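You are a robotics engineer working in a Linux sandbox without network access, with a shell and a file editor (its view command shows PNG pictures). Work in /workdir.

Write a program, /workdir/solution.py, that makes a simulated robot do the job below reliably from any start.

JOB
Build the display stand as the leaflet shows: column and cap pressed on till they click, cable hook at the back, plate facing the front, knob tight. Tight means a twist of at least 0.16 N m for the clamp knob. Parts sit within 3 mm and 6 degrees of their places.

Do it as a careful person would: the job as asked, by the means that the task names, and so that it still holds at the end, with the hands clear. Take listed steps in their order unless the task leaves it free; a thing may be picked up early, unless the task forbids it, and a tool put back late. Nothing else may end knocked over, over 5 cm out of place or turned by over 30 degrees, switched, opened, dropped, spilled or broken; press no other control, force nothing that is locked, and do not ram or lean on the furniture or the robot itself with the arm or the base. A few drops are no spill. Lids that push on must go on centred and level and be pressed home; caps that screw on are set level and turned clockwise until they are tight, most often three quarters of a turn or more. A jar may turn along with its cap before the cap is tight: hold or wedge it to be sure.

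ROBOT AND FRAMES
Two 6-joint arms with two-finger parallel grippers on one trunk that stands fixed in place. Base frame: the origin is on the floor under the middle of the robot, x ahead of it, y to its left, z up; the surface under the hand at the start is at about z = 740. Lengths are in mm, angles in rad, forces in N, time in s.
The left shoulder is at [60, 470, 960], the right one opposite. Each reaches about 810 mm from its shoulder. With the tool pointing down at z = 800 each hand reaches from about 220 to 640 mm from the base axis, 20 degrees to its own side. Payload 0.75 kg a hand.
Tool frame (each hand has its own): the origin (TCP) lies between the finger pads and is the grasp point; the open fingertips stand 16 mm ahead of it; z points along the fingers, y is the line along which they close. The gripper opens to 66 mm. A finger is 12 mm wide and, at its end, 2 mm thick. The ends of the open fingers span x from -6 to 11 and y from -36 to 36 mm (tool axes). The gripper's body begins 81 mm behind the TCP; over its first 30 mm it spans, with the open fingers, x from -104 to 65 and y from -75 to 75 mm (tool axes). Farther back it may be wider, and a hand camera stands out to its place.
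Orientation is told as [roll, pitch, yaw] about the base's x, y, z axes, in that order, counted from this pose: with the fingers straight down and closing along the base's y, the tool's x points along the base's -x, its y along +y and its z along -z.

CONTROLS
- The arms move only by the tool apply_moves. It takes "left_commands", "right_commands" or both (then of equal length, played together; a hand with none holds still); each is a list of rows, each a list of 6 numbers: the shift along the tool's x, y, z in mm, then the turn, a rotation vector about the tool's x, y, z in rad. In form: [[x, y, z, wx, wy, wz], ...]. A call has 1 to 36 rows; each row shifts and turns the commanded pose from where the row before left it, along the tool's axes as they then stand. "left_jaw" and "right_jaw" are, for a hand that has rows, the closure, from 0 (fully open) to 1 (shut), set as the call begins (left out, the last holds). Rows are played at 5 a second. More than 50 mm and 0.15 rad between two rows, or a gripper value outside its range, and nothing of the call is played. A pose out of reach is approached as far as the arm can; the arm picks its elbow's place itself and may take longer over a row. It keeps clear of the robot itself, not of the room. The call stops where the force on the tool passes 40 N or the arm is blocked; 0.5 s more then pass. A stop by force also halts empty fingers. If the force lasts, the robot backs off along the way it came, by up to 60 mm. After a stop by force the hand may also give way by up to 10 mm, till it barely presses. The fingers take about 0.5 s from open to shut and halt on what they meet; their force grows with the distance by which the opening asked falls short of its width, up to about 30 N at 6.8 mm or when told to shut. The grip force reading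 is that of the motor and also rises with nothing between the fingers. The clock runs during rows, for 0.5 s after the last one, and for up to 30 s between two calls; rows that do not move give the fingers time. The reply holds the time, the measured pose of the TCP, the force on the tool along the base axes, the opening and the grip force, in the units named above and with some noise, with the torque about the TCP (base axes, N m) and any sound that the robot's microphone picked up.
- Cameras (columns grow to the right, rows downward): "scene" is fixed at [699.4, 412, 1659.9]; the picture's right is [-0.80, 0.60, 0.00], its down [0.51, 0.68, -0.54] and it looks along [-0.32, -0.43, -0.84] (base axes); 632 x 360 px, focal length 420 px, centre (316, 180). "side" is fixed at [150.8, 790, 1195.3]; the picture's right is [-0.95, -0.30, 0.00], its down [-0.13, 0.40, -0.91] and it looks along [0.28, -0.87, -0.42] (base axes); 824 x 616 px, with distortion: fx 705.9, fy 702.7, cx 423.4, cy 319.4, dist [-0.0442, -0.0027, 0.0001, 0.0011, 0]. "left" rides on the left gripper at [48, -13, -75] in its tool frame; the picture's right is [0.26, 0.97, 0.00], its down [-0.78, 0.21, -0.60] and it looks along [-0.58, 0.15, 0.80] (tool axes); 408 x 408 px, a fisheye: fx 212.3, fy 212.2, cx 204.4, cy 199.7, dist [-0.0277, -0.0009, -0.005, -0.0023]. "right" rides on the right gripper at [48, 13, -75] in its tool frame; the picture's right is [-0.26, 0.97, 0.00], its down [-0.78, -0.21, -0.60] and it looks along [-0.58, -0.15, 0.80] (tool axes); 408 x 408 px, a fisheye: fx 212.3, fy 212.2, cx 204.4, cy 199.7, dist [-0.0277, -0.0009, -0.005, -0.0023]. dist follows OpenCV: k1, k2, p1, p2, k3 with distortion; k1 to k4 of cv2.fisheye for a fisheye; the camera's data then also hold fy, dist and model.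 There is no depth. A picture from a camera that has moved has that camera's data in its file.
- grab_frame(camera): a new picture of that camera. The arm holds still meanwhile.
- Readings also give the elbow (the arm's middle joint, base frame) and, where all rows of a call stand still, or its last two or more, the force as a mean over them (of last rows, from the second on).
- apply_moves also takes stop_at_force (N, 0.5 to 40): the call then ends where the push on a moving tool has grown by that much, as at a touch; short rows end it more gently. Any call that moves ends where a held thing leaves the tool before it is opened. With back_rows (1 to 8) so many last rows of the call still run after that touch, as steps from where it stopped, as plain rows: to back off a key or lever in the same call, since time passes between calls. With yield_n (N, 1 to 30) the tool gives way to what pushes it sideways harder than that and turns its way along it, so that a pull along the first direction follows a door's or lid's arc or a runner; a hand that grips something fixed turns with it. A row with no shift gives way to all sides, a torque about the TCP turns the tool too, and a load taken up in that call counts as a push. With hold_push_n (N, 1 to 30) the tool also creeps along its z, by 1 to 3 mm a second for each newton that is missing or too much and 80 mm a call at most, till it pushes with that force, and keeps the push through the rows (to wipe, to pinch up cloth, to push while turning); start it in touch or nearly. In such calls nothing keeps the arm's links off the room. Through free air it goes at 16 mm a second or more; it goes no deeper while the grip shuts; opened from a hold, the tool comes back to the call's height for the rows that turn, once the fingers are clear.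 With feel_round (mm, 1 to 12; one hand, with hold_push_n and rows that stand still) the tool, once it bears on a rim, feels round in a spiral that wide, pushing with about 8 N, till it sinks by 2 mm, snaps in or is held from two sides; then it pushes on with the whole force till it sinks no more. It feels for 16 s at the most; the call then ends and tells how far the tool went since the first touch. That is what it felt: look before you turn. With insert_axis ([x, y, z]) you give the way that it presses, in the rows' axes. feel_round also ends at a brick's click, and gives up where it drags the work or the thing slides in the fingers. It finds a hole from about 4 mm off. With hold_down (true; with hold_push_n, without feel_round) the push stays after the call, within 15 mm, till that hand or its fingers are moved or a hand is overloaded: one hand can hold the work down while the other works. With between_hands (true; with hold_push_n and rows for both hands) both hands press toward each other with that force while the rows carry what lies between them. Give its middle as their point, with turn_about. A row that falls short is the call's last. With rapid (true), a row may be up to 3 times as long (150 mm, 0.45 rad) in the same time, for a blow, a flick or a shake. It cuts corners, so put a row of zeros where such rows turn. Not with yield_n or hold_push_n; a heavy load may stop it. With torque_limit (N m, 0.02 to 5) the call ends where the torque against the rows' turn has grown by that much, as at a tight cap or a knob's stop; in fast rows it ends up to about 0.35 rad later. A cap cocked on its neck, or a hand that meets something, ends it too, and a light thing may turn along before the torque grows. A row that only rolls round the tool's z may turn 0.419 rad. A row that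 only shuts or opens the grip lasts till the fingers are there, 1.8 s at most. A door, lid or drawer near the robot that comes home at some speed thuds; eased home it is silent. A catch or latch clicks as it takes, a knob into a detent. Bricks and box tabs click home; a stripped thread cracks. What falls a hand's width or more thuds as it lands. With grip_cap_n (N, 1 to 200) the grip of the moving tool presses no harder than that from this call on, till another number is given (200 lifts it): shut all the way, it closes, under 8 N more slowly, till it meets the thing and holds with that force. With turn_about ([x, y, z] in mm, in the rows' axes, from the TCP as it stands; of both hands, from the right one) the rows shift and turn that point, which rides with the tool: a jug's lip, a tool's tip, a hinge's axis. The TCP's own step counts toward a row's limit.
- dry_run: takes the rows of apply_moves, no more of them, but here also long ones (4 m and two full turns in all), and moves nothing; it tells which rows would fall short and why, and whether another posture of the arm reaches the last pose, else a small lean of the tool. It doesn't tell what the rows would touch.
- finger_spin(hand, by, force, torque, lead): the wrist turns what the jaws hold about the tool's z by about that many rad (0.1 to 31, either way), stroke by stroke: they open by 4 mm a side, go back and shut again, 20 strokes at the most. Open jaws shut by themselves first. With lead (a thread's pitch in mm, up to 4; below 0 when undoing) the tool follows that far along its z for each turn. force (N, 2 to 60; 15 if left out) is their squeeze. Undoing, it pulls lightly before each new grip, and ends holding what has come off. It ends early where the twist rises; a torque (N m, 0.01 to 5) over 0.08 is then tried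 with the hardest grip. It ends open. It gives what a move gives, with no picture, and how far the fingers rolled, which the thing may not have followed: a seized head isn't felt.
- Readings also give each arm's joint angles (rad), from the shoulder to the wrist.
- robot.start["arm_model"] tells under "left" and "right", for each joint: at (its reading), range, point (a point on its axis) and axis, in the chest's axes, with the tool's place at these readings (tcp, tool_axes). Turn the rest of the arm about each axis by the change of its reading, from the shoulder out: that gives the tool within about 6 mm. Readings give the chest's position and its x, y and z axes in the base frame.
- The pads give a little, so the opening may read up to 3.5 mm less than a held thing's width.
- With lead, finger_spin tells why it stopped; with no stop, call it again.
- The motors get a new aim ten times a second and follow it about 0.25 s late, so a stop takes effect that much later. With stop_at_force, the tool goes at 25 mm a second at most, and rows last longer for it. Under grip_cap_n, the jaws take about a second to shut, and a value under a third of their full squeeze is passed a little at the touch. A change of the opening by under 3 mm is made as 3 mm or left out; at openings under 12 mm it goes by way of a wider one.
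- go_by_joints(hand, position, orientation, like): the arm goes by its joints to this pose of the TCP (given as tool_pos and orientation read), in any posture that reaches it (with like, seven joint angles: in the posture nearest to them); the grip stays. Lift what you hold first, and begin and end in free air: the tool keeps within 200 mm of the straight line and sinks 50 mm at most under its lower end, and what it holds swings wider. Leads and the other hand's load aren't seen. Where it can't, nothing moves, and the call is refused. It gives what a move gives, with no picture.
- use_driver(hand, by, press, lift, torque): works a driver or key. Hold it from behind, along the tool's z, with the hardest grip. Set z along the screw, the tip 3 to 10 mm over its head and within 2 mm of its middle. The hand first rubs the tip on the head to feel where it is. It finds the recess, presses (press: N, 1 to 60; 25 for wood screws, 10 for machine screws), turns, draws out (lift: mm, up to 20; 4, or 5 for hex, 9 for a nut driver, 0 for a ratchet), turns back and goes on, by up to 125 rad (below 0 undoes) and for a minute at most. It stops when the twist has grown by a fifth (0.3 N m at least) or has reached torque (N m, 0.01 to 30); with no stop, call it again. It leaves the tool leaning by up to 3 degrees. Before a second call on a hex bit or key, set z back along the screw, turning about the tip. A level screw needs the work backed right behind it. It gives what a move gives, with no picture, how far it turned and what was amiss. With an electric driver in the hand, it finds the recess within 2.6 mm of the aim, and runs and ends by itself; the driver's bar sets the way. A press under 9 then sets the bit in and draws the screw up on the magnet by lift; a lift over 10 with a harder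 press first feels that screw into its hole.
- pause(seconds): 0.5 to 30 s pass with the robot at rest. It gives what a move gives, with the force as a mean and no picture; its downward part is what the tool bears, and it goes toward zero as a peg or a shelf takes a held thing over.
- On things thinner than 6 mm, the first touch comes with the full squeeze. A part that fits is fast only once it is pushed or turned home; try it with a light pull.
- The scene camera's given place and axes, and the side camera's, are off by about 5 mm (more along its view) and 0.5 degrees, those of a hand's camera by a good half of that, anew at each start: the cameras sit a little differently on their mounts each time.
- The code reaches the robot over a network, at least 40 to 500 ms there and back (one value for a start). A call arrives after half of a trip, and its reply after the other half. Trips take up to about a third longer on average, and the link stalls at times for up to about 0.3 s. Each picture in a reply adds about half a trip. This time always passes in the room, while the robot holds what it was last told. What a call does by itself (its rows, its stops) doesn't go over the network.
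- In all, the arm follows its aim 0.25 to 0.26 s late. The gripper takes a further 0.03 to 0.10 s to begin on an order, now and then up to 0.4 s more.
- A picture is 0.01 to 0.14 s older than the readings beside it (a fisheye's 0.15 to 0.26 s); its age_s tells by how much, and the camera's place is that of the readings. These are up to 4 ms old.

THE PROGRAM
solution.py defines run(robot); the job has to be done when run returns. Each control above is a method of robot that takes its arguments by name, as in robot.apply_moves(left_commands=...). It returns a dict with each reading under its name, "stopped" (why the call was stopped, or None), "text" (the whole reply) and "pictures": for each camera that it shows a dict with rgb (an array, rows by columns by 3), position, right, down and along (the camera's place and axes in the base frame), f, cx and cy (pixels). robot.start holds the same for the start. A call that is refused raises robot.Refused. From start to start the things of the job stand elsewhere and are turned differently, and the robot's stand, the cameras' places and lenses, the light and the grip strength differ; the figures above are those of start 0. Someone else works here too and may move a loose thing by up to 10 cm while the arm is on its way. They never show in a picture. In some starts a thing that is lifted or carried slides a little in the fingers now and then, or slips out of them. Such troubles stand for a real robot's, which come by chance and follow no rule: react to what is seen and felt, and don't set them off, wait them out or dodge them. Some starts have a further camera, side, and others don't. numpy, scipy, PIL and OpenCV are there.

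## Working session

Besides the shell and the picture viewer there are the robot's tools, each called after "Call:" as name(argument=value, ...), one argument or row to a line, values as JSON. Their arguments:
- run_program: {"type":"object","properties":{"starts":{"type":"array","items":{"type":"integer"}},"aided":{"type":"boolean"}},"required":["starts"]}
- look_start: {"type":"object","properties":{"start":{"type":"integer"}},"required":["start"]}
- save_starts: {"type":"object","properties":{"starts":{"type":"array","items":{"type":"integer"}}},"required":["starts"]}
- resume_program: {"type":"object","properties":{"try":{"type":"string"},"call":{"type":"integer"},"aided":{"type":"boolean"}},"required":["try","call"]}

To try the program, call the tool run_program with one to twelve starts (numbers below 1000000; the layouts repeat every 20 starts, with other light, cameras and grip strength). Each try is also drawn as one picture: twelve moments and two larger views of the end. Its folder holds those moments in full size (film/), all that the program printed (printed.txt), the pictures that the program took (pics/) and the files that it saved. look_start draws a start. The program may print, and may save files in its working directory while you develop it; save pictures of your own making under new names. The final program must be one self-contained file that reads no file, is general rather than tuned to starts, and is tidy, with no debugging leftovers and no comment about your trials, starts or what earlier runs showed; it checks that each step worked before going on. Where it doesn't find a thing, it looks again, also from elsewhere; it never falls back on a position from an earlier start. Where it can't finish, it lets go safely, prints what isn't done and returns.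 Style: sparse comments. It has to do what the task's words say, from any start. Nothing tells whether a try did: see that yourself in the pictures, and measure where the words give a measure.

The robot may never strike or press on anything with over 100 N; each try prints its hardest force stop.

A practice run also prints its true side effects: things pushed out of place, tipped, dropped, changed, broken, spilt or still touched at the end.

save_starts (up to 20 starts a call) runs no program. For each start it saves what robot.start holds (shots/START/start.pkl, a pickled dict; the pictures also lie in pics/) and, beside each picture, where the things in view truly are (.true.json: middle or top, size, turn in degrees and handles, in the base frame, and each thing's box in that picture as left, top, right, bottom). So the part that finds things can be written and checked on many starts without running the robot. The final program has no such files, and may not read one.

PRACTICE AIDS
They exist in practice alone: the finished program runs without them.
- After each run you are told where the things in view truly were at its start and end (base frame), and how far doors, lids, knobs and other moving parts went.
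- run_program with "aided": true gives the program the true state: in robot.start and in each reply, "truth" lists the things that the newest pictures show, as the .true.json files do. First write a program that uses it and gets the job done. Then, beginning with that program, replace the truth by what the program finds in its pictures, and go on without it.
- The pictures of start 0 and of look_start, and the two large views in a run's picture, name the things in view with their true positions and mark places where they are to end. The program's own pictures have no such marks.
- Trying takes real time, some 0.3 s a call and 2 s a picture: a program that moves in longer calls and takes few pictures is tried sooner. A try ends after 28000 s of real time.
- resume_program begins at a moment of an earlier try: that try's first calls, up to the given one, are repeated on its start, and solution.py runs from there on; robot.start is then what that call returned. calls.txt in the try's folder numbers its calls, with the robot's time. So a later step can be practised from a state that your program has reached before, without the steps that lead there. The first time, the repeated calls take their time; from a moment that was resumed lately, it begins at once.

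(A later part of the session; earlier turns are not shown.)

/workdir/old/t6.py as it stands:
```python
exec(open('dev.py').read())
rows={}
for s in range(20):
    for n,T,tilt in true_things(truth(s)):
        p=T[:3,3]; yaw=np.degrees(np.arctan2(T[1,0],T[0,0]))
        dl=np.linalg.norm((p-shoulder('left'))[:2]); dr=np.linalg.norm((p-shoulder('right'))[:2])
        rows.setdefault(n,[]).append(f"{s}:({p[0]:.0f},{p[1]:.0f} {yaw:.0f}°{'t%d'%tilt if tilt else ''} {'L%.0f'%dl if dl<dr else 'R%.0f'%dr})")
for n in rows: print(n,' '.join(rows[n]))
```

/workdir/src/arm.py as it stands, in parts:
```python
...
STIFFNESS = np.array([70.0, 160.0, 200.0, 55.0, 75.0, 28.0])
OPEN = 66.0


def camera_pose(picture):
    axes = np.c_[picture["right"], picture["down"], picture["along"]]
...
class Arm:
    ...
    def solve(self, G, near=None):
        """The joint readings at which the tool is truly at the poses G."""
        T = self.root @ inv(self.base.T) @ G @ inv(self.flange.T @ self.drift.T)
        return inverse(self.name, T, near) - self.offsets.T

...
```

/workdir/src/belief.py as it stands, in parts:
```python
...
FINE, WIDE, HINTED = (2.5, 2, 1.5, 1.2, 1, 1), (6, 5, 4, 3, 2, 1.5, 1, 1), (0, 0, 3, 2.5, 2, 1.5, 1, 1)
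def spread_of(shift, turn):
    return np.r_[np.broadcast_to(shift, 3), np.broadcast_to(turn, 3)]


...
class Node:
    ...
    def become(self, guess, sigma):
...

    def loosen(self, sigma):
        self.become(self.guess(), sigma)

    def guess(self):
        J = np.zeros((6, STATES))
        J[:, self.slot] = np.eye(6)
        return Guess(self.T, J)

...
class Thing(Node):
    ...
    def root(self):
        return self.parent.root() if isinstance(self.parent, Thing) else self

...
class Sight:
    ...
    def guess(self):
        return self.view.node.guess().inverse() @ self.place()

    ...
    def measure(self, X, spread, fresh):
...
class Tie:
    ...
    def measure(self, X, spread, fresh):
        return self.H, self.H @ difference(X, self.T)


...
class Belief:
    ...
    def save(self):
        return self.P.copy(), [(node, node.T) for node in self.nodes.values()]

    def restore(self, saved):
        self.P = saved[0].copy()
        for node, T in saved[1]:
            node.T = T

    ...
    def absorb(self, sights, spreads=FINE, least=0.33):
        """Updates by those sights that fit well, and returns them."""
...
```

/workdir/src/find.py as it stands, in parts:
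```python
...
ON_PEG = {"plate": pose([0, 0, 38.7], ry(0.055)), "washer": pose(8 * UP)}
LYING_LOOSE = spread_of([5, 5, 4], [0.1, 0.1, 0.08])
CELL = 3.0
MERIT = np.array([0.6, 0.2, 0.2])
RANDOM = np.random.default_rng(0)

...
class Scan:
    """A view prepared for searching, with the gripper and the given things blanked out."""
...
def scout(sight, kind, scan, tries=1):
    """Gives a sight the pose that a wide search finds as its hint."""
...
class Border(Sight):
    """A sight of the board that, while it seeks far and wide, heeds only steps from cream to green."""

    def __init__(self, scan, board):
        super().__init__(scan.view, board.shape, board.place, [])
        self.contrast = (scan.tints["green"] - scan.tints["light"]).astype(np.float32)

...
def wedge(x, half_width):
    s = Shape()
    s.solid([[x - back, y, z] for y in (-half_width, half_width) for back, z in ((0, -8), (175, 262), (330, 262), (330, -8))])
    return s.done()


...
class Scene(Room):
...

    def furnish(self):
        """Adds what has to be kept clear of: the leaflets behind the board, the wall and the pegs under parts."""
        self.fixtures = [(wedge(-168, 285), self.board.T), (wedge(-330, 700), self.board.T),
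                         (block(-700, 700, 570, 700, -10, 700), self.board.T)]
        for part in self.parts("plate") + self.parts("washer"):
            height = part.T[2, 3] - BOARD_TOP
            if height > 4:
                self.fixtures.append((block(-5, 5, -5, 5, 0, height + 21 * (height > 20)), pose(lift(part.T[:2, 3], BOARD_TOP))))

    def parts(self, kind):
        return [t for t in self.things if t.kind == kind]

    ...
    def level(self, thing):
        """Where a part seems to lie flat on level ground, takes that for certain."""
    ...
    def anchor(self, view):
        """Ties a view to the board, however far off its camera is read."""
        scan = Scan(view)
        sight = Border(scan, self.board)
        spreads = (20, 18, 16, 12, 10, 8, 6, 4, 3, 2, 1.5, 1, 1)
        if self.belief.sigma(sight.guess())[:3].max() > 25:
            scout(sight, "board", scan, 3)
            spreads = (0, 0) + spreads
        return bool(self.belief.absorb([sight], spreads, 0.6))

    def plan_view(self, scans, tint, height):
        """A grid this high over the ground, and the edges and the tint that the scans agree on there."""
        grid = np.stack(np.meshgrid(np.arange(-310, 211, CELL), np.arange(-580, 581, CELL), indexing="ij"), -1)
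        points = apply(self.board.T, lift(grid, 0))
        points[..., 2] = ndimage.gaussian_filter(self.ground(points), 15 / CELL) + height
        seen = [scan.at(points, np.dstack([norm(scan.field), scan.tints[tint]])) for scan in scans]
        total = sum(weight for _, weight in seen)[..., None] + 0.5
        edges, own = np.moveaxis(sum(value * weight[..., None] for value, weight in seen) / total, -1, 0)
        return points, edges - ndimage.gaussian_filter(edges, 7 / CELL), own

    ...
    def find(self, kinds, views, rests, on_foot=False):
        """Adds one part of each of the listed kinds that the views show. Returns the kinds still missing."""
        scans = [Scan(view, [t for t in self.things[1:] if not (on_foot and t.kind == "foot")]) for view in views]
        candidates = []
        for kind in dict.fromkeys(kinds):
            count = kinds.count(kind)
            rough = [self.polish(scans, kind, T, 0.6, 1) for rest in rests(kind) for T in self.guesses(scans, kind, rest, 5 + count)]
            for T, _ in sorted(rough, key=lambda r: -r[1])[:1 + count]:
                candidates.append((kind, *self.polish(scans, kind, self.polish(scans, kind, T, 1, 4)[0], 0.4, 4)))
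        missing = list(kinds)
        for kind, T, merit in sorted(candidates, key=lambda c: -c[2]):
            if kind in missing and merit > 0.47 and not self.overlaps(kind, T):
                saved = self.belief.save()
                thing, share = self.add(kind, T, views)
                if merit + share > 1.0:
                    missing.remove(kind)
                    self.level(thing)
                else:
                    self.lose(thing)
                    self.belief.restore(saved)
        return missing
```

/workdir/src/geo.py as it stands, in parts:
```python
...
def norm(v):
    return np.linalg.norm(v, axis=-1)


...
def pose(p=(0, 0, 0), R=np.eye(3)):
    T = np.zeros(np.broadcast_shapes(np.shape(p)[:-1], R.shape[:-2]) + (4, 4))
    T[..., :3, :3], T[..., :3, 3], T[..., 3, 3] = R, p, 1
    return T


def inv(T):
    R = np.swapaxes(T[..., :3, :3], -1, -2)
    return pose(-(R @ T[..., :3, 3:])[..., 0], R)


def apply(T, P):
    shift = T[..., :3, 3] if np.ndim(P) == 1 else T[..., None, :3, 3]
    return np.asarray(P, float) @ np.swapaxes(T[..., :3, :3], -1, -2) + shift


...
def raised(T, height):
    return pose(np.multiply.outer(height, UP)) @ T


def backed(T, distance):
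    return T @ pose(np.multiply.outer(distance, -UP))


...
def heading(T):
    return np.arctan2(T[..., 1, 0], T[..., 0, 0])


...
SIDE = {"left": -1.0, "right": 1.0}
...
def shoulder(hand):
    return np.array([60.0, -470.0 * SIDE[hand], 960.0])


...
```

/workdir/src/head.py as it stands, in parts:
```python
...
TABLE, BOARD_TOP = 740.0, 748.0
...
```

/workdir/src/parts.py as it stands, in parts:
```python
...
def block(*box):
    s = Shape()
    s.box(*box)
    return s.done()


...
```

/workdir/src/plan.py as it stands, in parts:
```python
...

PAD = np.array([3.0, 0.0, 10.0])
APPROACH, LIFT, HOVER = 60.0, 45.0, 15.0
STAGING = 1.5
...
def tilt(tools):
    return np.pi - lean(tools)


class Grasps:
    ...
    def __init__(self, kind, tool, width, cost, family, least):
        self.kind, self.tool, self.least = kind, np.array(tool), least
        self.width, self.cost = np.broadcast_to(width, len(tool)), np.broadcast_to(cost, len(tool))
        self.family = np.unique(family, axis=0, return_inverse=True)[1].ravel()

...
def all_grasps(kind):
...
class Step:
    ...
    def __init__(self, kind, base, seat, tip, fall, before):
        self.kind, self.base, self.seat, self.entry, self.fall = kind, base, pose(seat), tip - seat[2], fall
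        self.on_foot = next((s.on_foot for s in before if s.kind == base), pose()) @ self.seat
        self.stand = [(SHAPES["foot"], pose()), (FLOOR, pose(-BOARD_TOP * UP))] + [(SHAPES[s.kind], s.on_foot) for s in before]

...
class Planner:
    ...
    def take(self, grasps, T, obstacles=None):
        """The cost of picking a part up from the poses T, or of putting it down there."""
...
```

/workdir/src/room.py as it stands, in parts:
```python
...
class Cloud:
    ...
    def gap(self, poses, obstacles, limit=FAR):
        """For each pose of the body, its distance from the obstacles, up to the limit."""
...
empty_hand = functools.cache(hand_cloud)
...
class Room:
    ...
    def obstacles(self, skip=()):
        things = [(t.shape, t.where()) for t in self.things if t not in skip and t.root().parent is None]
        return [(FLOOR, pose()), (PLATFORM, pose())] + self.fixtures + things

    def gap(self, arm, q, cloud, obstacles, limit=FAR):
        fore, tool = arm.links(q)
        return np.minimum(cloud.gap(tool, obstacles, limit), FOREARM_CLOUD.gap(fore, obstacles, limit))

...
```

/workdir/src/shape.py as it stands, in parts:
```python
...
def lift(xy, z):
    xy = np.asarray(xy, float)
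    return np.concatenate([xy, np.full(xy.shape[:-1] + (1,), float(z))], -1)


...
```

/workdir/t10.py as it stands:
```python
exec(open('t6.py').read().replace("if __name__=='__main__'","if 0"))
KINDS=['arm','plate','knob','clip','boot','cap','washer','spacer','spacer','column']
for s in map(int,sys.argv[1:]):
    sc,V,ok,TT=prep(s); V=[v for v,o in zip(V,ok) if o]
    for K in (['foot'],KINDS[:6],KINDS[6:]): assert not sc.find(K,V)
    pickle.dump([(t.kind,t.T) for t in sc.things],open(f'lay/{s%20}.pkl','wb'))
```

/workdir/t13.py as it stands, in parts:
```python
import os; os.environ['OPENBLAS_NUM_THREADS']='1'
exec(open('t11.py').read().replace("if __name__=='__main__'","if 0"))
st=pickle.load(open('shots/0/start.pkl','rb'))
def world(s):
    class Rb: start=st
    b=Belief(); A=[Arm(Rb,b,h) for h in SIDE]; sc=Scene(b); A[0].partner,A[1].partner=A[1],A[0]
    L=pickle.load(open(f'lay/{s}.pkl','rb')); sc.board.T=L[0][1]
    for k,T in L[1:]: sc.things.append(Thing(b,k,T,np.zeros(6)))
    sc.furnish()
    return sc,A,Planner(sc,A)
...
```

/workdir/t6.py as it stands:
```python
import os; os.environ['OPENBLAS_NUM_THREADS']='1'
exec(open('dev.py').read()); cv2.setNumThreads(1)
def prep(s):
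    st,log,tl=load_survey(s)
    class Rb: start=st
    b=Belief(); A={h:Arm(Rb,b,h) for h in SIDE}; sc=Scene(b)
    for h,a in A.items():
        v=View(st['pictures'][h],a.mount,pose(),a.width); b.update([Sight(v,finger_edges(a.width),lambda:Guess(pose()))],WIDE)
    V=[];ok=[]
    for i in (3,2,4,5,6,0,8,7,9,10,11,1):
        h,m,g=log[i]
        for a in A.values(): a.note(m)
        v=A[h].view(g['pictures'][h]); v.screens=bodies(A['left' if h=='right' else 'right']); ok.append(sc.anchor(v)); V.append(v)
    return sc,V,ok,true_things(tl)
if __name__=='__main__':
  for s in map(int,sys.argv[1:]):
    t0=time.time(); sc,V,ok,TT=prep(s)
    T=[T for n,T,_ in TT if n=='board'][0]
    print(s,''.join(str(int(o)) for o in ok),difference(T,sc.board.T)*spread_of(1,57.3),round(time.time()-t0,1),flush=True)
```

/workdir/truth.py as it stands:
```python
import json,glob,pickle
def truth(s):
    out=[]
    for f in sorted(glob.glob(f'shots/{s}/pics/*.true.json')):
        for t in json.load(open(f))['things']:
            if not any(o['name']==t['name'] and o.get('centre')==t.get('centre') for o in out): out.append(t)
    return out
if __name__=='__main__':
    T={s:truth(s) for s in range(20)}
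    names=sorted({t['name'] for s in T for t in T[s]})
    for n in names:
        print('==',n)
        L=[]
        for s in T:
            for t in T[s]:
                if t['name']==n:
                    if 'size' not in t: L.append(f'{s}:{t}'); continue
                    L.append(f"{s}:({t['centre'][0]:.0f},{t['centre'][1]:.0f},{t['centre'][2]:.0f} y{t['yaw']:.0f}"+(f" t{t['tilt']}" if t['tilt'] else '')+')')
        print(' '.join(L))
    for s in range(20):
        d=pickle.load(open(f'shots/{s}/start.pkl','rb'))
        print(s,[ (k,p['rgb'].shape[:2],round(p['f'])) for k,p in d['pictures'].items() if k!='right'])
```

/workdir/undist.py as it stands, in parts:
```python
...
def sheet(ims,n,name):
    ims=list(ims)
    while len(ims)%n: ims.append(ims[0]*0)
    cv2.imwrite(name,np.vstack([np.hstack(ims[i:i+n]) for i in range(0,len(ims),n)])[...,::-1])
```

```bash
cd /workdir && cat > t14.py <<'E'
exec(open('t13.py').read().replace("if __name__=='__main__'","if 0"))
def dbg(s,kind):
    sc,A,P=world(s); p=sc.parts(kind)[0]; g=all_grasps(kind)
    print(s,kind,p.T[:3,3],np.degrees(heading(p.T)),[int(norm((p.T[:3,3]-shoulder(h))[:2])) for h in SIDE],[int(np.degrees(np.arctan2(*(p.T[:3,3]-shoulder(h))[1::-1]))) for h in SIDE], 'board',apply(inv(sc.board.T),p.T[:3,3]))
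    c0=P.take(g,p.T); c1=P.take(g,p.T,sc.obstacles([p])); G=p.T@g.tool
    for a in range(2):
        for i in np.argsort(c0[a])[:6]:
            if np.isfinite(c0[a,i]):
                ways=np.array([backed(G[i],60),backed(G[i],30),G[i],raised(G[i],45)]); gaps=[empty_hand(g.width[i]+SLACK).gap(ways,[o],30).min() for o in sc.obstacles([p])]
                print('  ',a,i,round(c0[a,i],2),round(c1[a,i],2),'tilt',round(np.degrees(tilt(G[i]))),A[a].solve(G[i]),np.argmin(gaps),round(min(gaps),1))
for a in sys.argv[1:]: dbg(int(a.split(':')[0]),a.split(':')[1])
E
python3 t14.py 13:boot 19:boot 14:plate 14:column 14:boot 14:foot 13:plate 5:column 18:column 0:boot
```

```text
13 boot [647.1   89.12 745.66] -127.70770780371916 [699, 810] [-32, 43] board [-115.25 -127.18   -2.28]
   0 117 0.11 inf tilt 37 [ 0.55  1.13  0.82  0.16  0.56 -0.2 ] 15 -6.5
   0 121 0.65 inf tilt 45 [ 0.55  1.07  1.    0.31  0.31 -0.36] 15 -6.8
   0 79 0.66 inf tilt 37 [0.55 1.12 0.85 0.16 0.54 2.93] 15 -7.2
   0 75 1.28 inf tilt 45 [0.55 1.07 1.02 0.33 0.3  2.76] 15 -7.4
   0 129 2.24 inf tilt 60 [ 0.54  1.05  1.21 -0.62 -0.19  0.57] 6 -8.4
   0 67 2.6 inf tilt 60 [ 0.54  1.06  1.22 -0.59 -0.2  -2.6 ] 0 -30.2
19 boot [647.32  53.9  745.75] -171.59816467563627 [719, 787] [-35, 41] board [-117.45 -152.16   -2.28]
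14 plate [ 629.14 -229.69  784.95] 179.95839724869603 [901, 617] [-50, 22] board [-86.03 190.4   37.1 ]
   1 33 0.19 0.19 tilt 18 [ 0.44  0.92  0.97 -0.17  0.98  0.52] 5 13.9
   1 31 0.24 0.4 tilt 10 [ 0.43  1.04  0.71 -0.08  1.23  0.45] 5 13.9
   1 91 0.53 0.53 tilt 18 [ 0.44  0.93  0.93 -0.16  1.    0.51] 5 13.9
   1 93 0.56 0.56 tilt 25 [ 0.46  0.85  1.13 -0.28  0.79  0.62] 5 13.9
   1 89 0.68 0.96 tilt 10 [ 0.42  1.06  0.66 -0.08  1.26  0.44] 5 13.9
   1 24 0.69 0.69 tilt 18 [ 0.45  0.91  0.99 -0.17  0.97 -2.62] 5 13.9
14 column [580.36 328.86 760.06] 72.58810901696981 [539, 953] [-15, 56] board [ -38.33 -368.24   12.18]
   0 482 0.38 0.41 tilt 28 [ 0.16  1.02  0.97  0.47  0.84 -0.36] 0 6.4
   0 370 0.42 0.45 tilt 28 [ 0.17  1.13  0.74  0.42  0.95 -0.29] 0 6.5
   0 486 0.42 0.46 tilt 35 [ 0.16  0.94  1.16  0.62  0.62 -0.51] 0 6.2
   0 374 0.43 0.46 tilt 35 [ 0.17  1.03  0.99  0.55  0.69 -0.42] 0 6.3
   0 478 0.44 0.49 tilt 23 [ 0.17  1.14  0.7   0.38  1.11 -0.25] 0 6.7
   0 378 0.48 0.52 tilt 41 [ 0.17  0.97  1.16  0.78  0.49 -0.65] 0 6.3
14 boot [627.91 163.08 745.57] -105.48481192481309 [645, 850] [-28, 48] board [ -85.55 -202.36   -2.3 ]
   0 109 0.04 0.56 tilt 22 [ 0.53  1.05  0.87 -0.12  0.85  0.32] 7 1.4
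   0 113 0.07 0.63 tilt 29 [ 0.54  0.97  1.08 -0.23  0.61  0.42] 7 1.2
   0 117 0.2 inf tilt 37 [ 0.55  0.93  1.23 -0.44  0.39  0.64] 15 -1.5
   0 87 0.57 0.99 tilt 22 [ 0.53  1.04  0.91 -0.13  0.83 -2.82] 7 2.1
   0 83 0.59 1.03 tilt 29 [ 0.54  0.96  1.1  -0.23  0.59 -2.71] 7 2.0
   0 129 0.66 inf tilt 59 [ 0.58  0.93  1.5   0.75 -0.4  -0.54] 7 -7.7
14 foot [598.12 -39.42 746.15] -179.97704087869144 [740, 689] [-43, 38] board [-55.37   0.08  -1.71]
   1 63 0.78 0.78 tilt 44 [ 0.83  1.16  0.73 -0.77  0.83  1.24] 7 22.7
   1 67 0.83 0.85 tilt 52 [ 0.85  1.14  0.86 -1.03  0.76  1.5 ] 7 22.9
   1 13 1.12 1.12 tilt 44 [ 0.84  1.16  0.75 -0.78  0.83 -1.88] 7 22.6
13 plate [ 628.4  -229.36  784.52] -178.12388730543842 [901, 617] [-50, 22] board [-85.97 190.51  36.53]
   1 33 0.19 0.19 tilt 18 [ 0.44  0.91  0.98 -0.15  0.97  0.48] 5 13.8
   1 31 0.22 0.35 tilt 10 [ 0.42  1.03  0.72 -0.08  1.22  0.41] 5 13.8
   1 91 0.53 0.53 tilt 18 [ 0.44  0.92  0.95 -0.15  0.99  0.47] 5 13.7
   1 93 0.56 0.56 tilt 25 [ 0.46  0.84  1.14 -0.26  0.77  0.58] 5 13.7
   1 89 0.64 0.88 tilt 10 [ 0.42  1.05  0.67 -0.07  1.25  0.41] 5 13.7
   1 24 0.69 0.7 tilt 18 [ 0.45  0.9   1.01 -0.15  0.95 -2.66] 5 13.8
5 column [454.49 206.47 764.52] -92.5653029104162 [474, 783] [-33, 59] board [  -8.24 -233.49   16.66]
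   0 470 0.32 0.32 tilt 2 [ 0.49  0.95  1.   -0.03  1.21  0.56] 7 10.2
   0 474 0.33 0.33 tilt 8 [ 0.52  0.87  1.18 -0.12  1.01  0.63] 7 9.7
   0 358 0.33 0.35 tilt 2 [ 0.47  1.05  0.81 -0.03  1.3   0.54] 2 7.6
   0 466 0.33 0.62 tilt 8 [0.47 1.07 0.77 0.04 1.43 0.52] 2 8.4
   0 362 0.34 0.34 tilt 8 [ 0.5   0.94  1.03 -0.11  1.08  0.6 ] 7 9.7
   0 478 0.35 0.35 tilt 15 [ 0.55  0.8   1.32 -0.24  0.83  0.74] 7 9.2
18 column [463.73 199.79 763.14] -114.01220813772751 [485, 782] [-33, 58] board [ -20.43 -238.05   15.22]
   0 470 0.33 0.33 tilt 1 [ 0.44  0.9   1.1  -0.02  1.14  0.87] 7 10.0
   0 466 0.33 0.33 tilt 7 [0.41 0.98 0.96 0.08 1.3  0.8 ] 7 10.2
   0 358 0.34 0.34 tilt 1 [ 0.41  0.96  0.98 -0.02  1.2   0.83] 7 10.2
   0 354 0.34 0.46 tilt 7 [0.38 1.05 0.8  0.08 1.38 0.77] 7 10.4
   0 474 0.34 0.34 tilt 8 [ 0.48  0.84  1.23 -0.14  1.    0.97] 7 9.4
   0 362 0.35 0.35 tilt 8 [ 0.45  0.89  1.13 -0.13  1.04  0.93] 7 9.7
0 boot [534.14 126.53 746.56] 179.4213898339773 [585, 762] [-35, 51] board [ -90.2  -170.02   -1.39]
   0 102 0.02 0.56 tilt 7 [ 0.65  1.    0.92 -0.08  1.12  0.67] 16 1.3
   0 106 0.04 0.58 tilt 15 [ 0.68  0.92  1.1  -0.2   0.92  0.77] 16 1.3
   0 101 0.04 inf tilt 8 [ 0.59  1.03  0.87  0.12  1.18 -1.04] 16 -7.1
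   0 105 0.06 inf tilt 15 [ 0.55  0.98  1.    0.26  1.05 -1.15] 16 -6.6
   0 110 0.07 0.46 tilt 22 [ 0.71  0.87  1.24 -0.36  0.76  0.93] 7 2.3
   0 109 0.09 inf tilt 23 [ 0.51  0.94  1.1   0.43  0.96 -1.3 ] 16 -7.5
```

```bash
cd /workdir && sed -i 's/sc.find(K,V)/sc.find(K,V,usual_rests)/; s/    pickle.dump/    print(s,[round(t.T[2,3],1) for t in sc.things],flush=True); pickle.dump/' t10.py && cp -r lay old/lay1 && (timeout 570 python3 t10.py 20 21 22 23 24 25 26 27 28 29 > /tmp/a.txt 2>&1 & timeout 570 python3 t10.py 30 31 32 33 34 35 36 37 38 39 > /tmp/b.txt 2>&1; wait); cat /tmp/a.txt /tmp/b.txt | sed 's/np.float64//g; s/[()]//g'; python3 -c "
import cv2,glob
from undist import sheet
sheet([cv2.imread(f) for f in sorted(glob.glob('pics/plan*.png'))],4,'pics/a.png')"
```

```text
20 [748.2, 748.0, 748.0, 747.9, 747.9, 747.8, 786.4, 740.0, 740.0, 740.0, 748.0, 753.6]
21 [748.1, 748.0, 747.2, 747.0, 747.0, 747.8, 785.7, 749.5, 740.0, 744.4, 752.9, 748.0]
22 [748.1, 748.0, 747.9, 747.9, 747.9, 746.5, 748.0, 785.9, 740.0, 743.1, 753.8, 765.9]
23 [748.2, 748.0, 747.9, 747.9, 747.9, 786.4, 740.0, 747.8, 744.3, 754.1, 746.9, 766.4]
24 [748.1, 748.0, 748.0, 747.9, 747.9, 747.8, 786.3, 747.9, 747.0, 747.9, 754.4, 748.1]
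25 [748.1, 748.0, 747.9, 747.9, 746.2, 747.2, 785.9, 744.4, 746.9, 747.1, 765.5, 753.1]
26 [748.2, 748.2, 747.6, 747.9, 747.9, 785.9, 747.9, 747.5, 743.6, 754.0, 747.8, 748.0]
27 [748.3, 747.9, 748.0, 747.9, 747.8, 785.5, 747.8, 747.6, 743.1, 744.9, 753.4, 748.0]
28 [748.2, 748.0, 748.0, 747.9, 747.9, 747.8, 786.3, 745.2, 740.1, 740.0, 754.3, 766.3]
29 [748.1, 748.0, 747.9, 748.0, 748.2, 747.8, 748.0, 786.2, 739.9, 746.9, 753.7, 748.1]
30 [748.3, 748.0, 747.9, 747.3, 747.9, 747.7, 785.9, 739.9, 740.1, 747.9, 753.2, 748.0]
31 [748.1, 748.0, 748.0, 747.9, 747.9, 747.8, 787.0, 748.0, 740.1, 747.9, 754.5, 748.1]
32 [748.3, 748.0, 748.0, 747.5, 747.7, 786.5, 748.1, 740.0, 739.8, 742.1, 753.8, 748.3]
33 [748.3, 748.2, 747.9, 747.3, 747.9, 748.0, 747.7, 785.5, 746.1, 748.0, 747.9, 752.4]
34 [748.3, 747.8, 748.0, 747.9, 747.9, 748.0, 785.9, 748.0, 740.0, 747.8, 762.5, 752.3]
35 [748.1, 747.9, 747.9, 747.4, 747.9, 748.0, 747.9, 786.4, 739.9, 744.3, 754.5, 748.1]
36 [748.0, 748.1, 748.0, 747.7, 748.0, 748.0, 747.9, 786.3, 746.3, 747.9, 754.4, 748.1]
37 [748.1, 748.0, 747.9, 746.8, 747.1, 748.3, 747.9, 786.1, 747.5, 747.8, 753.5, 765.2]
38 [748.2, 748.0, 747.9, 747.8, 747.7, 747.8, 747.8, 786.5, 740.0, 744.4, 764.2, 754.1]
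39 [748.4, 747.8, 748.0, 748.1, 747.9, 747.9, 747.9, 785.5, 739.8, 747.7, 748.0, 752.2]
```

View /workdir/pics/a.png

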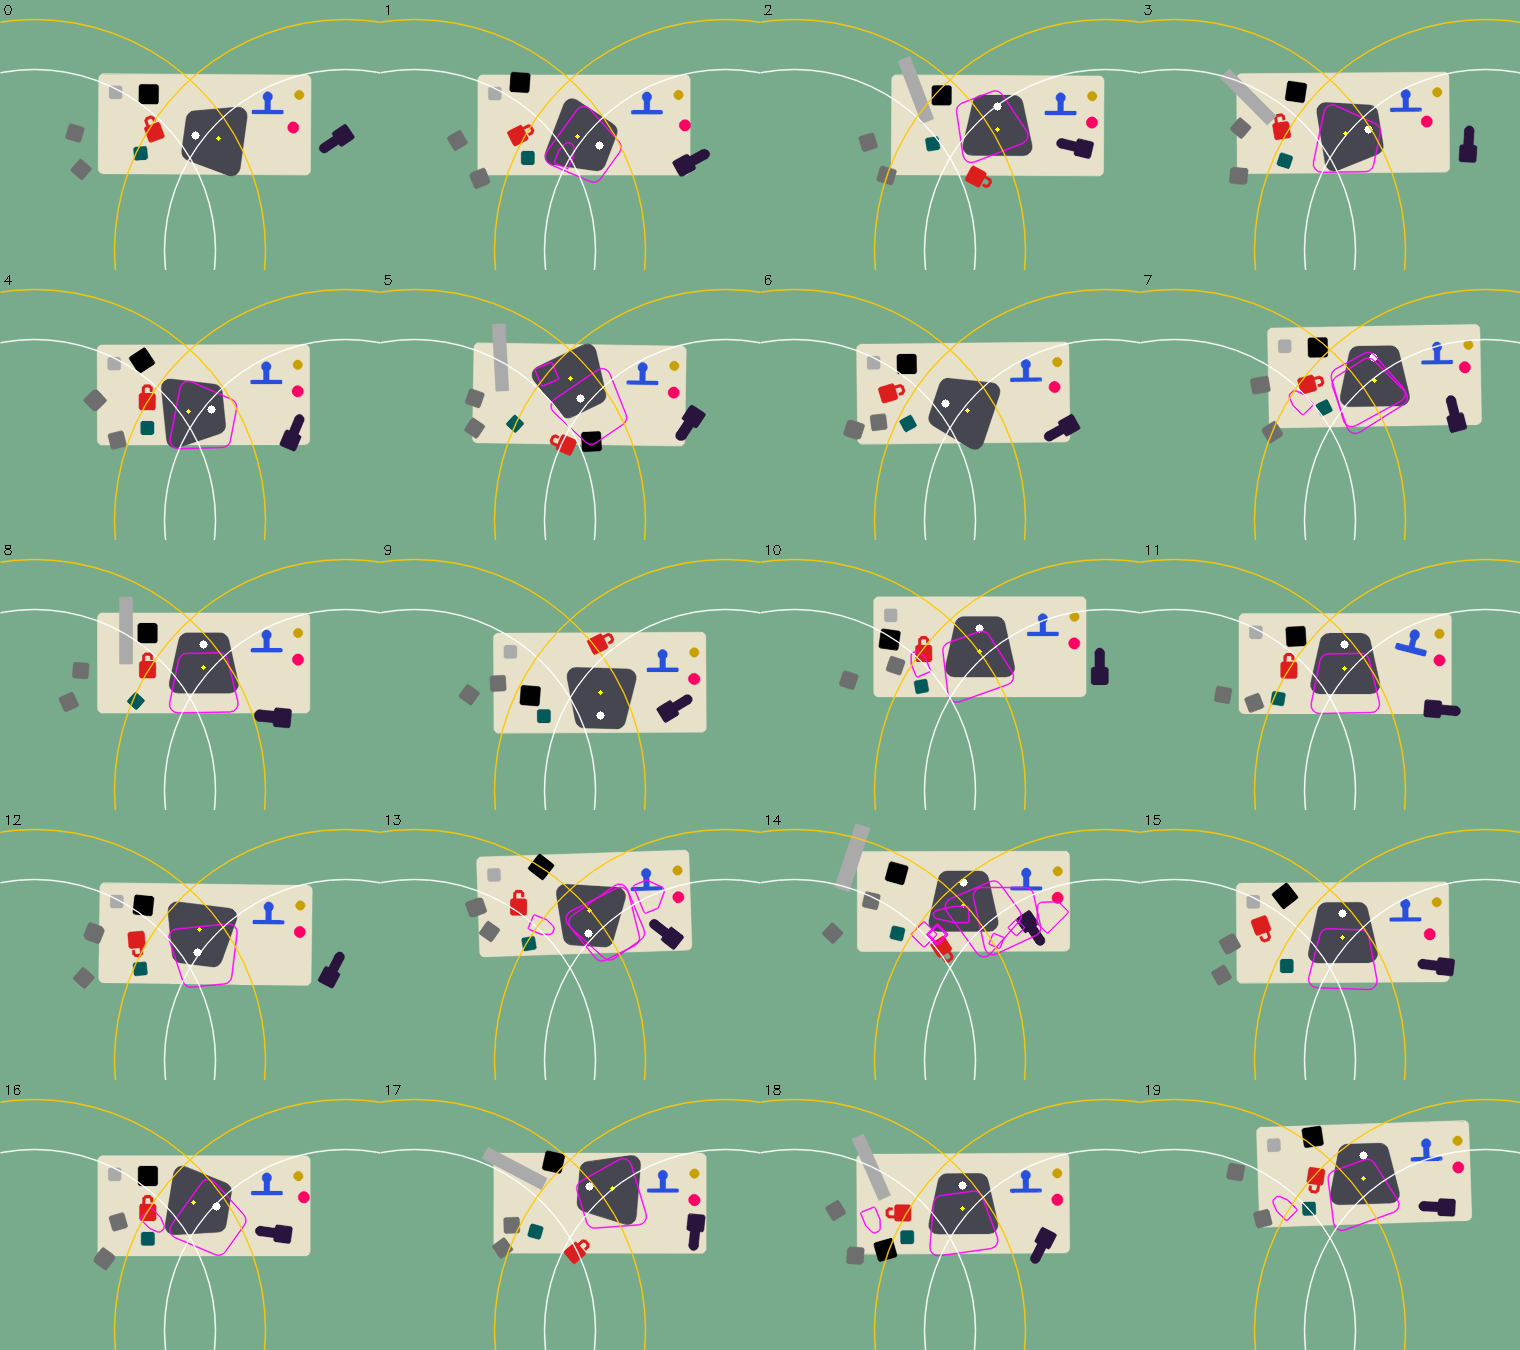

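```bash
cd /workdir && ls runs; grep -h ">>" runs/01*/printed.txt | sed 's/[0-9.-]\+/N/g' | sort | uniq -c | sort -rn | cut -c1-260 | head -30; tail -32 runs/018*/printed.txt | cut -c1-220
```

```text
002_start2
003_start0
004_start0
004_start10
004_start16
004_start4
004_start7
005_start7
006_start7
007_start0
008_start2
009_start0
010_start15
011_start0
012_start0
013_start0
014_start0
015_start0
016_start0
017_start0
018_start0
019_start20
019_start21
019_start22
019_start23
019_start24
019_start25
019_start26
019_start27
019_start28
019_start29
020_start30
020_start31
020_start32
020_start33
020_start34
020_start35
020_start36
020_start37
020_start38
020_start39
    329    >> apply_moves stops so far: N, the hardest at N N
    224    >> apply_moves left joints allow a turn about the tool's z of: [N, N]
    163    >> apply_moves right joints allow a turn about the tool's z of: [N, N]
      8    >> apply_moves the right tool went since the first touch: [N, N, N]
      7    >> finger_spin strokes: N
      7    >> finger_spin fingers rolled: N
      7    >> apply_moves stopped in row N (right hand): it sank and bears again, or is held from two sides; the commanded pose is now the measured one
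      4    >> apply_moves heard: thud
      3    >> apply_moves heard: snap
      1    >> finger_spin stopped: the grip shut on nothing
      1    >> finger_spin stopped: the force on the tool changed by as much as was asked; the commanded pose is now the measured one
      1    >> apply_moves the left tool went since the first touch: [N, N, N]
      1    >> apply_moves stopped in row N (right hand): the torque grew by the amount asked; the commanded pose is now the measured one
      1    >> apply_moves stopped in row N (left hand): the force on the tool passed its limit at N N (the readings are from after the stop); the commanded pose is now the measured one
      1    >> apply_moves stopped in row N (left hand): it sank and bears again, or is held from two sides; the commanded pose is now the measured one
  4 2.4 2.395 [0.23, -0.02, 0.07] [-1.7 -0.8  0.1] 29.3 28.8
   true [(' foot', [402.0, -68.0, 776.0], -7.0, 0), ('plate', [397.0, -100.0, 919.0], -11.0, 3), (' knob', [400.0, -83.0, 943.0], 22.0, 0)]
39.8
  5 -1.2 -1.203 [0.0, 0.07, 0.09] [-1.4 -1.6  0.8] 28.8 28.8
  5 0 -0.003 [0.01, 0.1, 0.01] [-0.1  0.5 -0.3] 28.8 28.8
  5 1.2 1.196 [0.2, 0.06, 0.05] [ 1.4  1.4 -1. ] 28.8 28.8
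  5 2.4 2.393 [0.11, 0.04, 0.07] [3.6 5.3 0.2] 28.8 28.8
   true [(' foot', [402.0, -68.0, 776.0], -7.0, 0), ('plate', [397.0, -100.0, 919.0], -13.0, 3), (' knob', [400.0, -83.0, 942.0], 112.0, 0)]
39.8
  6 -1.2 -1.208 [-0.03, 0.06, 0.06] [-1.5 -2.9  0.2] 29.0 29.0
  6 0 -0.005 [0.1, 0.12, 0.06] [-1.5 -2.2 -0.9] 29.0 28.8
  6 1.2 1.197 [0.23, 0.11, 0.08] [-3.  -3.7  1.4] 29.0 28.8
  6 2.4 2.396 [-0.01, 0.02, -0.03] [-0.6  0.8  0.1] 29.0 28.8
   true [(' foot', [402.0, -68.0, 776.0], -7.0, 0), ('plate', [396.0, -99.0, 919.0], -16.0, 2), (' knob', [400.0, -83.0, 941.0], -158.0, 0)]
39.8
  7 -1.2 -1.203 [-0.03, 0.12, 0.02] [ 1.3 -0.2  0.4] 29.0 29.0
   >> apply_moves stopped in row 8 (right hand): the torque grew by the amount asked; the commanded pose is now the measured one
  7 0 -0.216 [0.08, -0.04, -0.15] [ 0.3 -0.2 -0.7] 29.0 28.6
   true [(' foot', [402.0, -68.0, 776.0], -7.0, 0), ('plate', [397.0, -99.0, 918.0], -18.0, 2), (' knob', [401.0, -83.0, 940.0], 84.0, 0)]
 more -0.093 [-0.07, 0.11, 0.32] [0.9 0.6 2.1] 28.6
   true [(' foot', [402.0, -68.0, 776.0], -7.0, 0), ('plate', [394.0, -99.0, 918.0], -20.0, 1), (' knob', [400.0, -83.0, 940.0], 77.0, 0)]
 more 0.016 [-0.11, 0.06, 0.57] [0.6 0.9 2.9] 29.0
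   true [(' foot', [402.0, -68.0, 776.0], -7.0, 0), ('plate', [394.0, -99.0, 918.0], -21.0, 1), (' knob', [399.0, -82.0, 940.0], 77.0, 0)]
 more 0.124 [0.07, -0.02, 0.58] [-3.5 -5.   0.3] 29.8
   true [(' foot', [402.0, -68.0, 776.0], -7.0, 0), ('plate', [394.0, -99.0, 919.0], -21.0, 1), (' knob', [399.0, -82.0, 941.0], 77.0, 0)]
 more 0.236 [0.01, 0.0, 0.51] [-4.6 -6.1  0.3] 30.2
   true [(' foot', [402.0, -68.0, 776.0], -7.0, 0), ('plate', [394.0, -99.0, 919.0], -21.0, 1), (' knob', [399.0, -82.0, 941.0], 77.0, 0)]
 more 0.358 [0.05, 0.15, 0.11] [-5.  -5.9 -1. ] 29.0
   true [(' foot', [402.0, -68.0, 776.0], -7.0, 0), ('plate', [397.0, -99.0, 919.0], -19.0, 1), (' knob', [402.0, -82.0, 941.0], 79.0, 0)]
 more 0.473 [0.03, 0.0, 0.32] [-4.9 -5.9  1.2] 28.1
   true [(' foot', [402.0, -67.0, 776.0], -7.0, 0), ('plate', [398.0, -99.0, 919.0], -19.0, 1), (' knob', [403.0, -82.0, 941.0], 79.0, 1)]
   true [(' foot', [402.0, -67.0, 776.0], -7.0, 0), ('plate', [396.0, -100.0, 916.0], -19.0, 3), (' knob', [401.0, -85.0, 939.0], 79.0, 2)]
```

```bash
cd /workdir && python3 - <<'E'
s=open('src/belief.py').read()
s=s.replace('''    def loosen(self, sigma):
        self.become(self.guess(), sigma)
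''','''    def loosen(self, sigma, pivot=pose()):
        self.become(self.guess() @ pivot, sigma)
        self.become(self.guess() @ inv(pivot), np.zeros(6))
''')
open('src/belief.py','w').write(s)

s=open('src/find.py').read()
s=s.replace('''LYING_LOOSE = spread_of([5, 5, 4], [0.1, 0.1, 0.08])
''','''LYING_LOOSE = spread_of([5, 5, 4], [0.1, 0.1, 0.08])
# How far a part may shift unnoticed
ON_GROUND, IN_HAND = spread_of([3, 3, 0.4], [0.01, 0.01, 0.06]), spread_of([2.5, 0.3, 2.5], [0.015, 0.06, 0.015])
''')
s=s.replace('''    def __init__(self, scan, board):
        super().__init__(scan.view, board.shape, board.place, [])''','''    def __init__(self, scan, board, others):
        super().__init__(scan.view, board.shape, board.place, others)''')
s=s.replace("sight = Border(scan, self.board)","sight = Border(scan, self.board, self.things[1:])")
a=s.index("    def furnish(self):"); b=s.index("    def parts(self, kind):")
s=s[:a]+'''    def furnish(self):
        """Marks the leaflets behind the board and the wall beside it as things to keep clear of."""
        self.fixtures += [(shape, self.board.T) for shape in (wedge(-168, 285), wedge(-330, 700), WALL)]

'''+s[b:]
s=s.replace('''CELL = 3.0
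''','''PEGS = {"plate": block(-5, 5, -5, 5, 0, 60), "washer": block(-5, 5, -5, 5, 0, 8)}
WALL = block(-700, 700, 570, 700, -10, 700)
CELL = 3.0
''')
s=s.replace('''                    self.level(thing)
''','''                    self.level(thing)
                    if kind in PEGS and abs(thing.T[2, 3] - BOARD_TOP - ON_PEG[kind][2, 3]) < 5:
                        self.fixtures.append((PEGS[kind], pose(lift(thing.T[:2, 3], BOARD_TOP))))
''')
s=s.replace('''    def plan_view(self''','''    def refit(self, view, thing):
        """Fits a thing that may have shifted, with all that is on it. Returns the share of its edges that are seen."""
        sigma, pivot = (IN_HAND, PAD) if thing.parent else (ON_GROUND, apply(thing.T, MIDDLES[thing.kind]))
        sigma, pivot = sigma * spread_of(1, min(1, 100 / thing.shape.reach)), inv(thing.T) @ pose(pivot)
        before, scan = self.belief.save(), Scan(view)
        best = 0.0, 0.0, before
        for scale in (0.25, 1, 3):
            self.belief.restore(before)
            thing.loosen(scale * sigma, pivot)
            own = self.sight(view, thing)
            sights = [own] + [self.sight(view, t) for t in self.things if t is not thing and t.root() is thing]
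            if scale >= 1:
                scout(own, thing.kind, scan)
            good = self.belief.absorb(sights, HINTED if scale >= 1 else FINE)
            merit = sum(s.support - 0.2 * s.count for s in good)
            if merit > 1.1 * best[0]:
                best = merit, max(s.score for s in good), self.belief.save()
            if scale >= 1 and best[1] > 0.55:
                break
        self.belief.restore(best[2])
        return best[1]

    def choose_fit(self, view, thing, poses, sigma):
        """Gives a thing that one of the poses which the view bears out best, refined. Returns the share of edges seen."""
        sight, first, merits = self.sight(view, thing), thing.T, []
        for thing.T in poses:
            sight.measure(sight.guess().T, 1.5, True)
            merits.append(sight.support - 0.3 * sight.count)
        thing.become(poses[np.argmax(merits)], sigma)
        if self.belief.absorb([sight], least=0.3):
            return sight.score
        thing.become(first, sigma)
        return 0.0

    def plan_view(self''')
open('src/find.py','w').write(s)

s=open('src/plan.py').read()
s=s.replace("PAD = np.array([3.0, 0.0, 10.0])\n","")
open('src/plan.py','w').write(s)
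s=open('src/arm.py').read()
s=s.replace("OPEN = 66.0\n","OPEN = 66.0\n# The middle of the pads, and the end of the shut fingers\nPAD, TIP = np.array([3.0, 0.0, 10.0]), np.array([3.3, 0.0, 15.7])\n")
open('src/arm.py','w').write(s)
E
grep -h "washer" runs/019_start20/*.txt | head -3; python3 - <<'E'
from truth import truth
for t in truth(0): print(t)
E
```

```text
{'name': 'display stand foot', 'centre': [402.0, -68.0, 776.0], 'size': [207.0, 180.0, 56.0], 'yaw': -7.0, 'tilt': 0, 'foot_top_z': [748.0, 804.0], 'box': [39, 45, 142, 161]}
{'name': 'column boot', 'centre': [535.0, 130.0, 758.0], 'size': [56.0, 56.0, 20.0], 'yaw': -90.0, 'tilt': 0, 'foot_top_z': [748.0, 768.0], 'box': [150, 184, 180, 213]}
{'name': 'cable clip', 'centre': [433.0, 117.0, 755.0], 'size': [47.0, 75.0, 14.0], 'yaw': -69.0, 'tilt': 0, 'foot_top_z': [748.0, 762.0], 'box': [152, 133, 181, 172]}
{'name': 'height spacer', 'centre': [416.0, 352.0, 757.0], 'size': [45.0, 45.0, 35.0], 'yaw': 164.0, 'tilt': 0, 'foot_top_z': [740.0, 775.0], 'box': [267, 163, 299, 187]}
{'name': 'height spacer', 'centre': [306.0, 333.0, 757.0], 'size': [45.0, 45.0, 35.0], 'yaw': -41.0, 'tilt': 0, 'foot_top_z': [740.0, 775.0], 'box': [280, 111, 316, 149]}
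{'name': 'stand arm', 'centre': [398.0, -435.0, 779.0], 'size': [49.0, 108.0, 79.0], 'yaw': -146.0, 'tilt': 0, 'foot_top_z': [740.0, 819.0], 'box': [-14, 89, 5, 126]}
{'name': 'swivel washer', 'centre': [535.0, -325.0, 758.0], 'size': [26.0, 26.0, 5.0], 'yaw': -90.0, 'tilt': 0, 'foot_top_z': [756.0, 761.0]}
{'name': 'mounting plate', 'centre': [512.0, -230.0, 799.0], 'size': [92.0, 61.0, 92.0], 'yaw': -90.0, 'tilt': 3, 'foot_top_z': [751.0, 846.0], 'box': [-4, 136, 44, 175]}
{'name': 'stand column', 'centre': [540.0, 230.0, 848.0], 'size': [36.0, 36.0, 200.0], 'yaw': -90.0, 'tilt': 0, 'foot_top_z': [748.0, 948.0], 'box': [195, 202, 225, 295]}
{'name': 'clamp knob', 'centre': [437.0, -308.0, 756.0], 'size': [32.0, 32.0, 17.0], 'yaw': 61.0, 'tilt': 0, 'foot_top_z': [748.0, 765.0], 'box': [4, 115, 18, 133]}
{'name': 'column cap', 'centre': [356.0, 153.0, 757.0], 'size': [37.0, 37.0, 18.0], 'yaw': 5.0, 'tilt': 0, 'foot_top_z': [748.0, 766.0], 'box': [186, 110, 211, 135]}
{'name': 'cream parts board', 'centre': [445.0, -40.0, 774.0], 'size': [640.0, 300.0, 68.0], 'yaw': -90.0, 'tilt': 0, 'foot_top_z': [740.0, 808.0], 'box': [-18, 15, 277, 229]}
{'name': 'display stand leaflet', 'centre': [715.0, -40.0, 873.0], 'size': [420.0, 193.0, 265.0], 'yaw': -90.0, 'tilt': 0, 'foot_top_z': [740.0, 1005.0], 'box': [15, 209, 180, 352]}
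```

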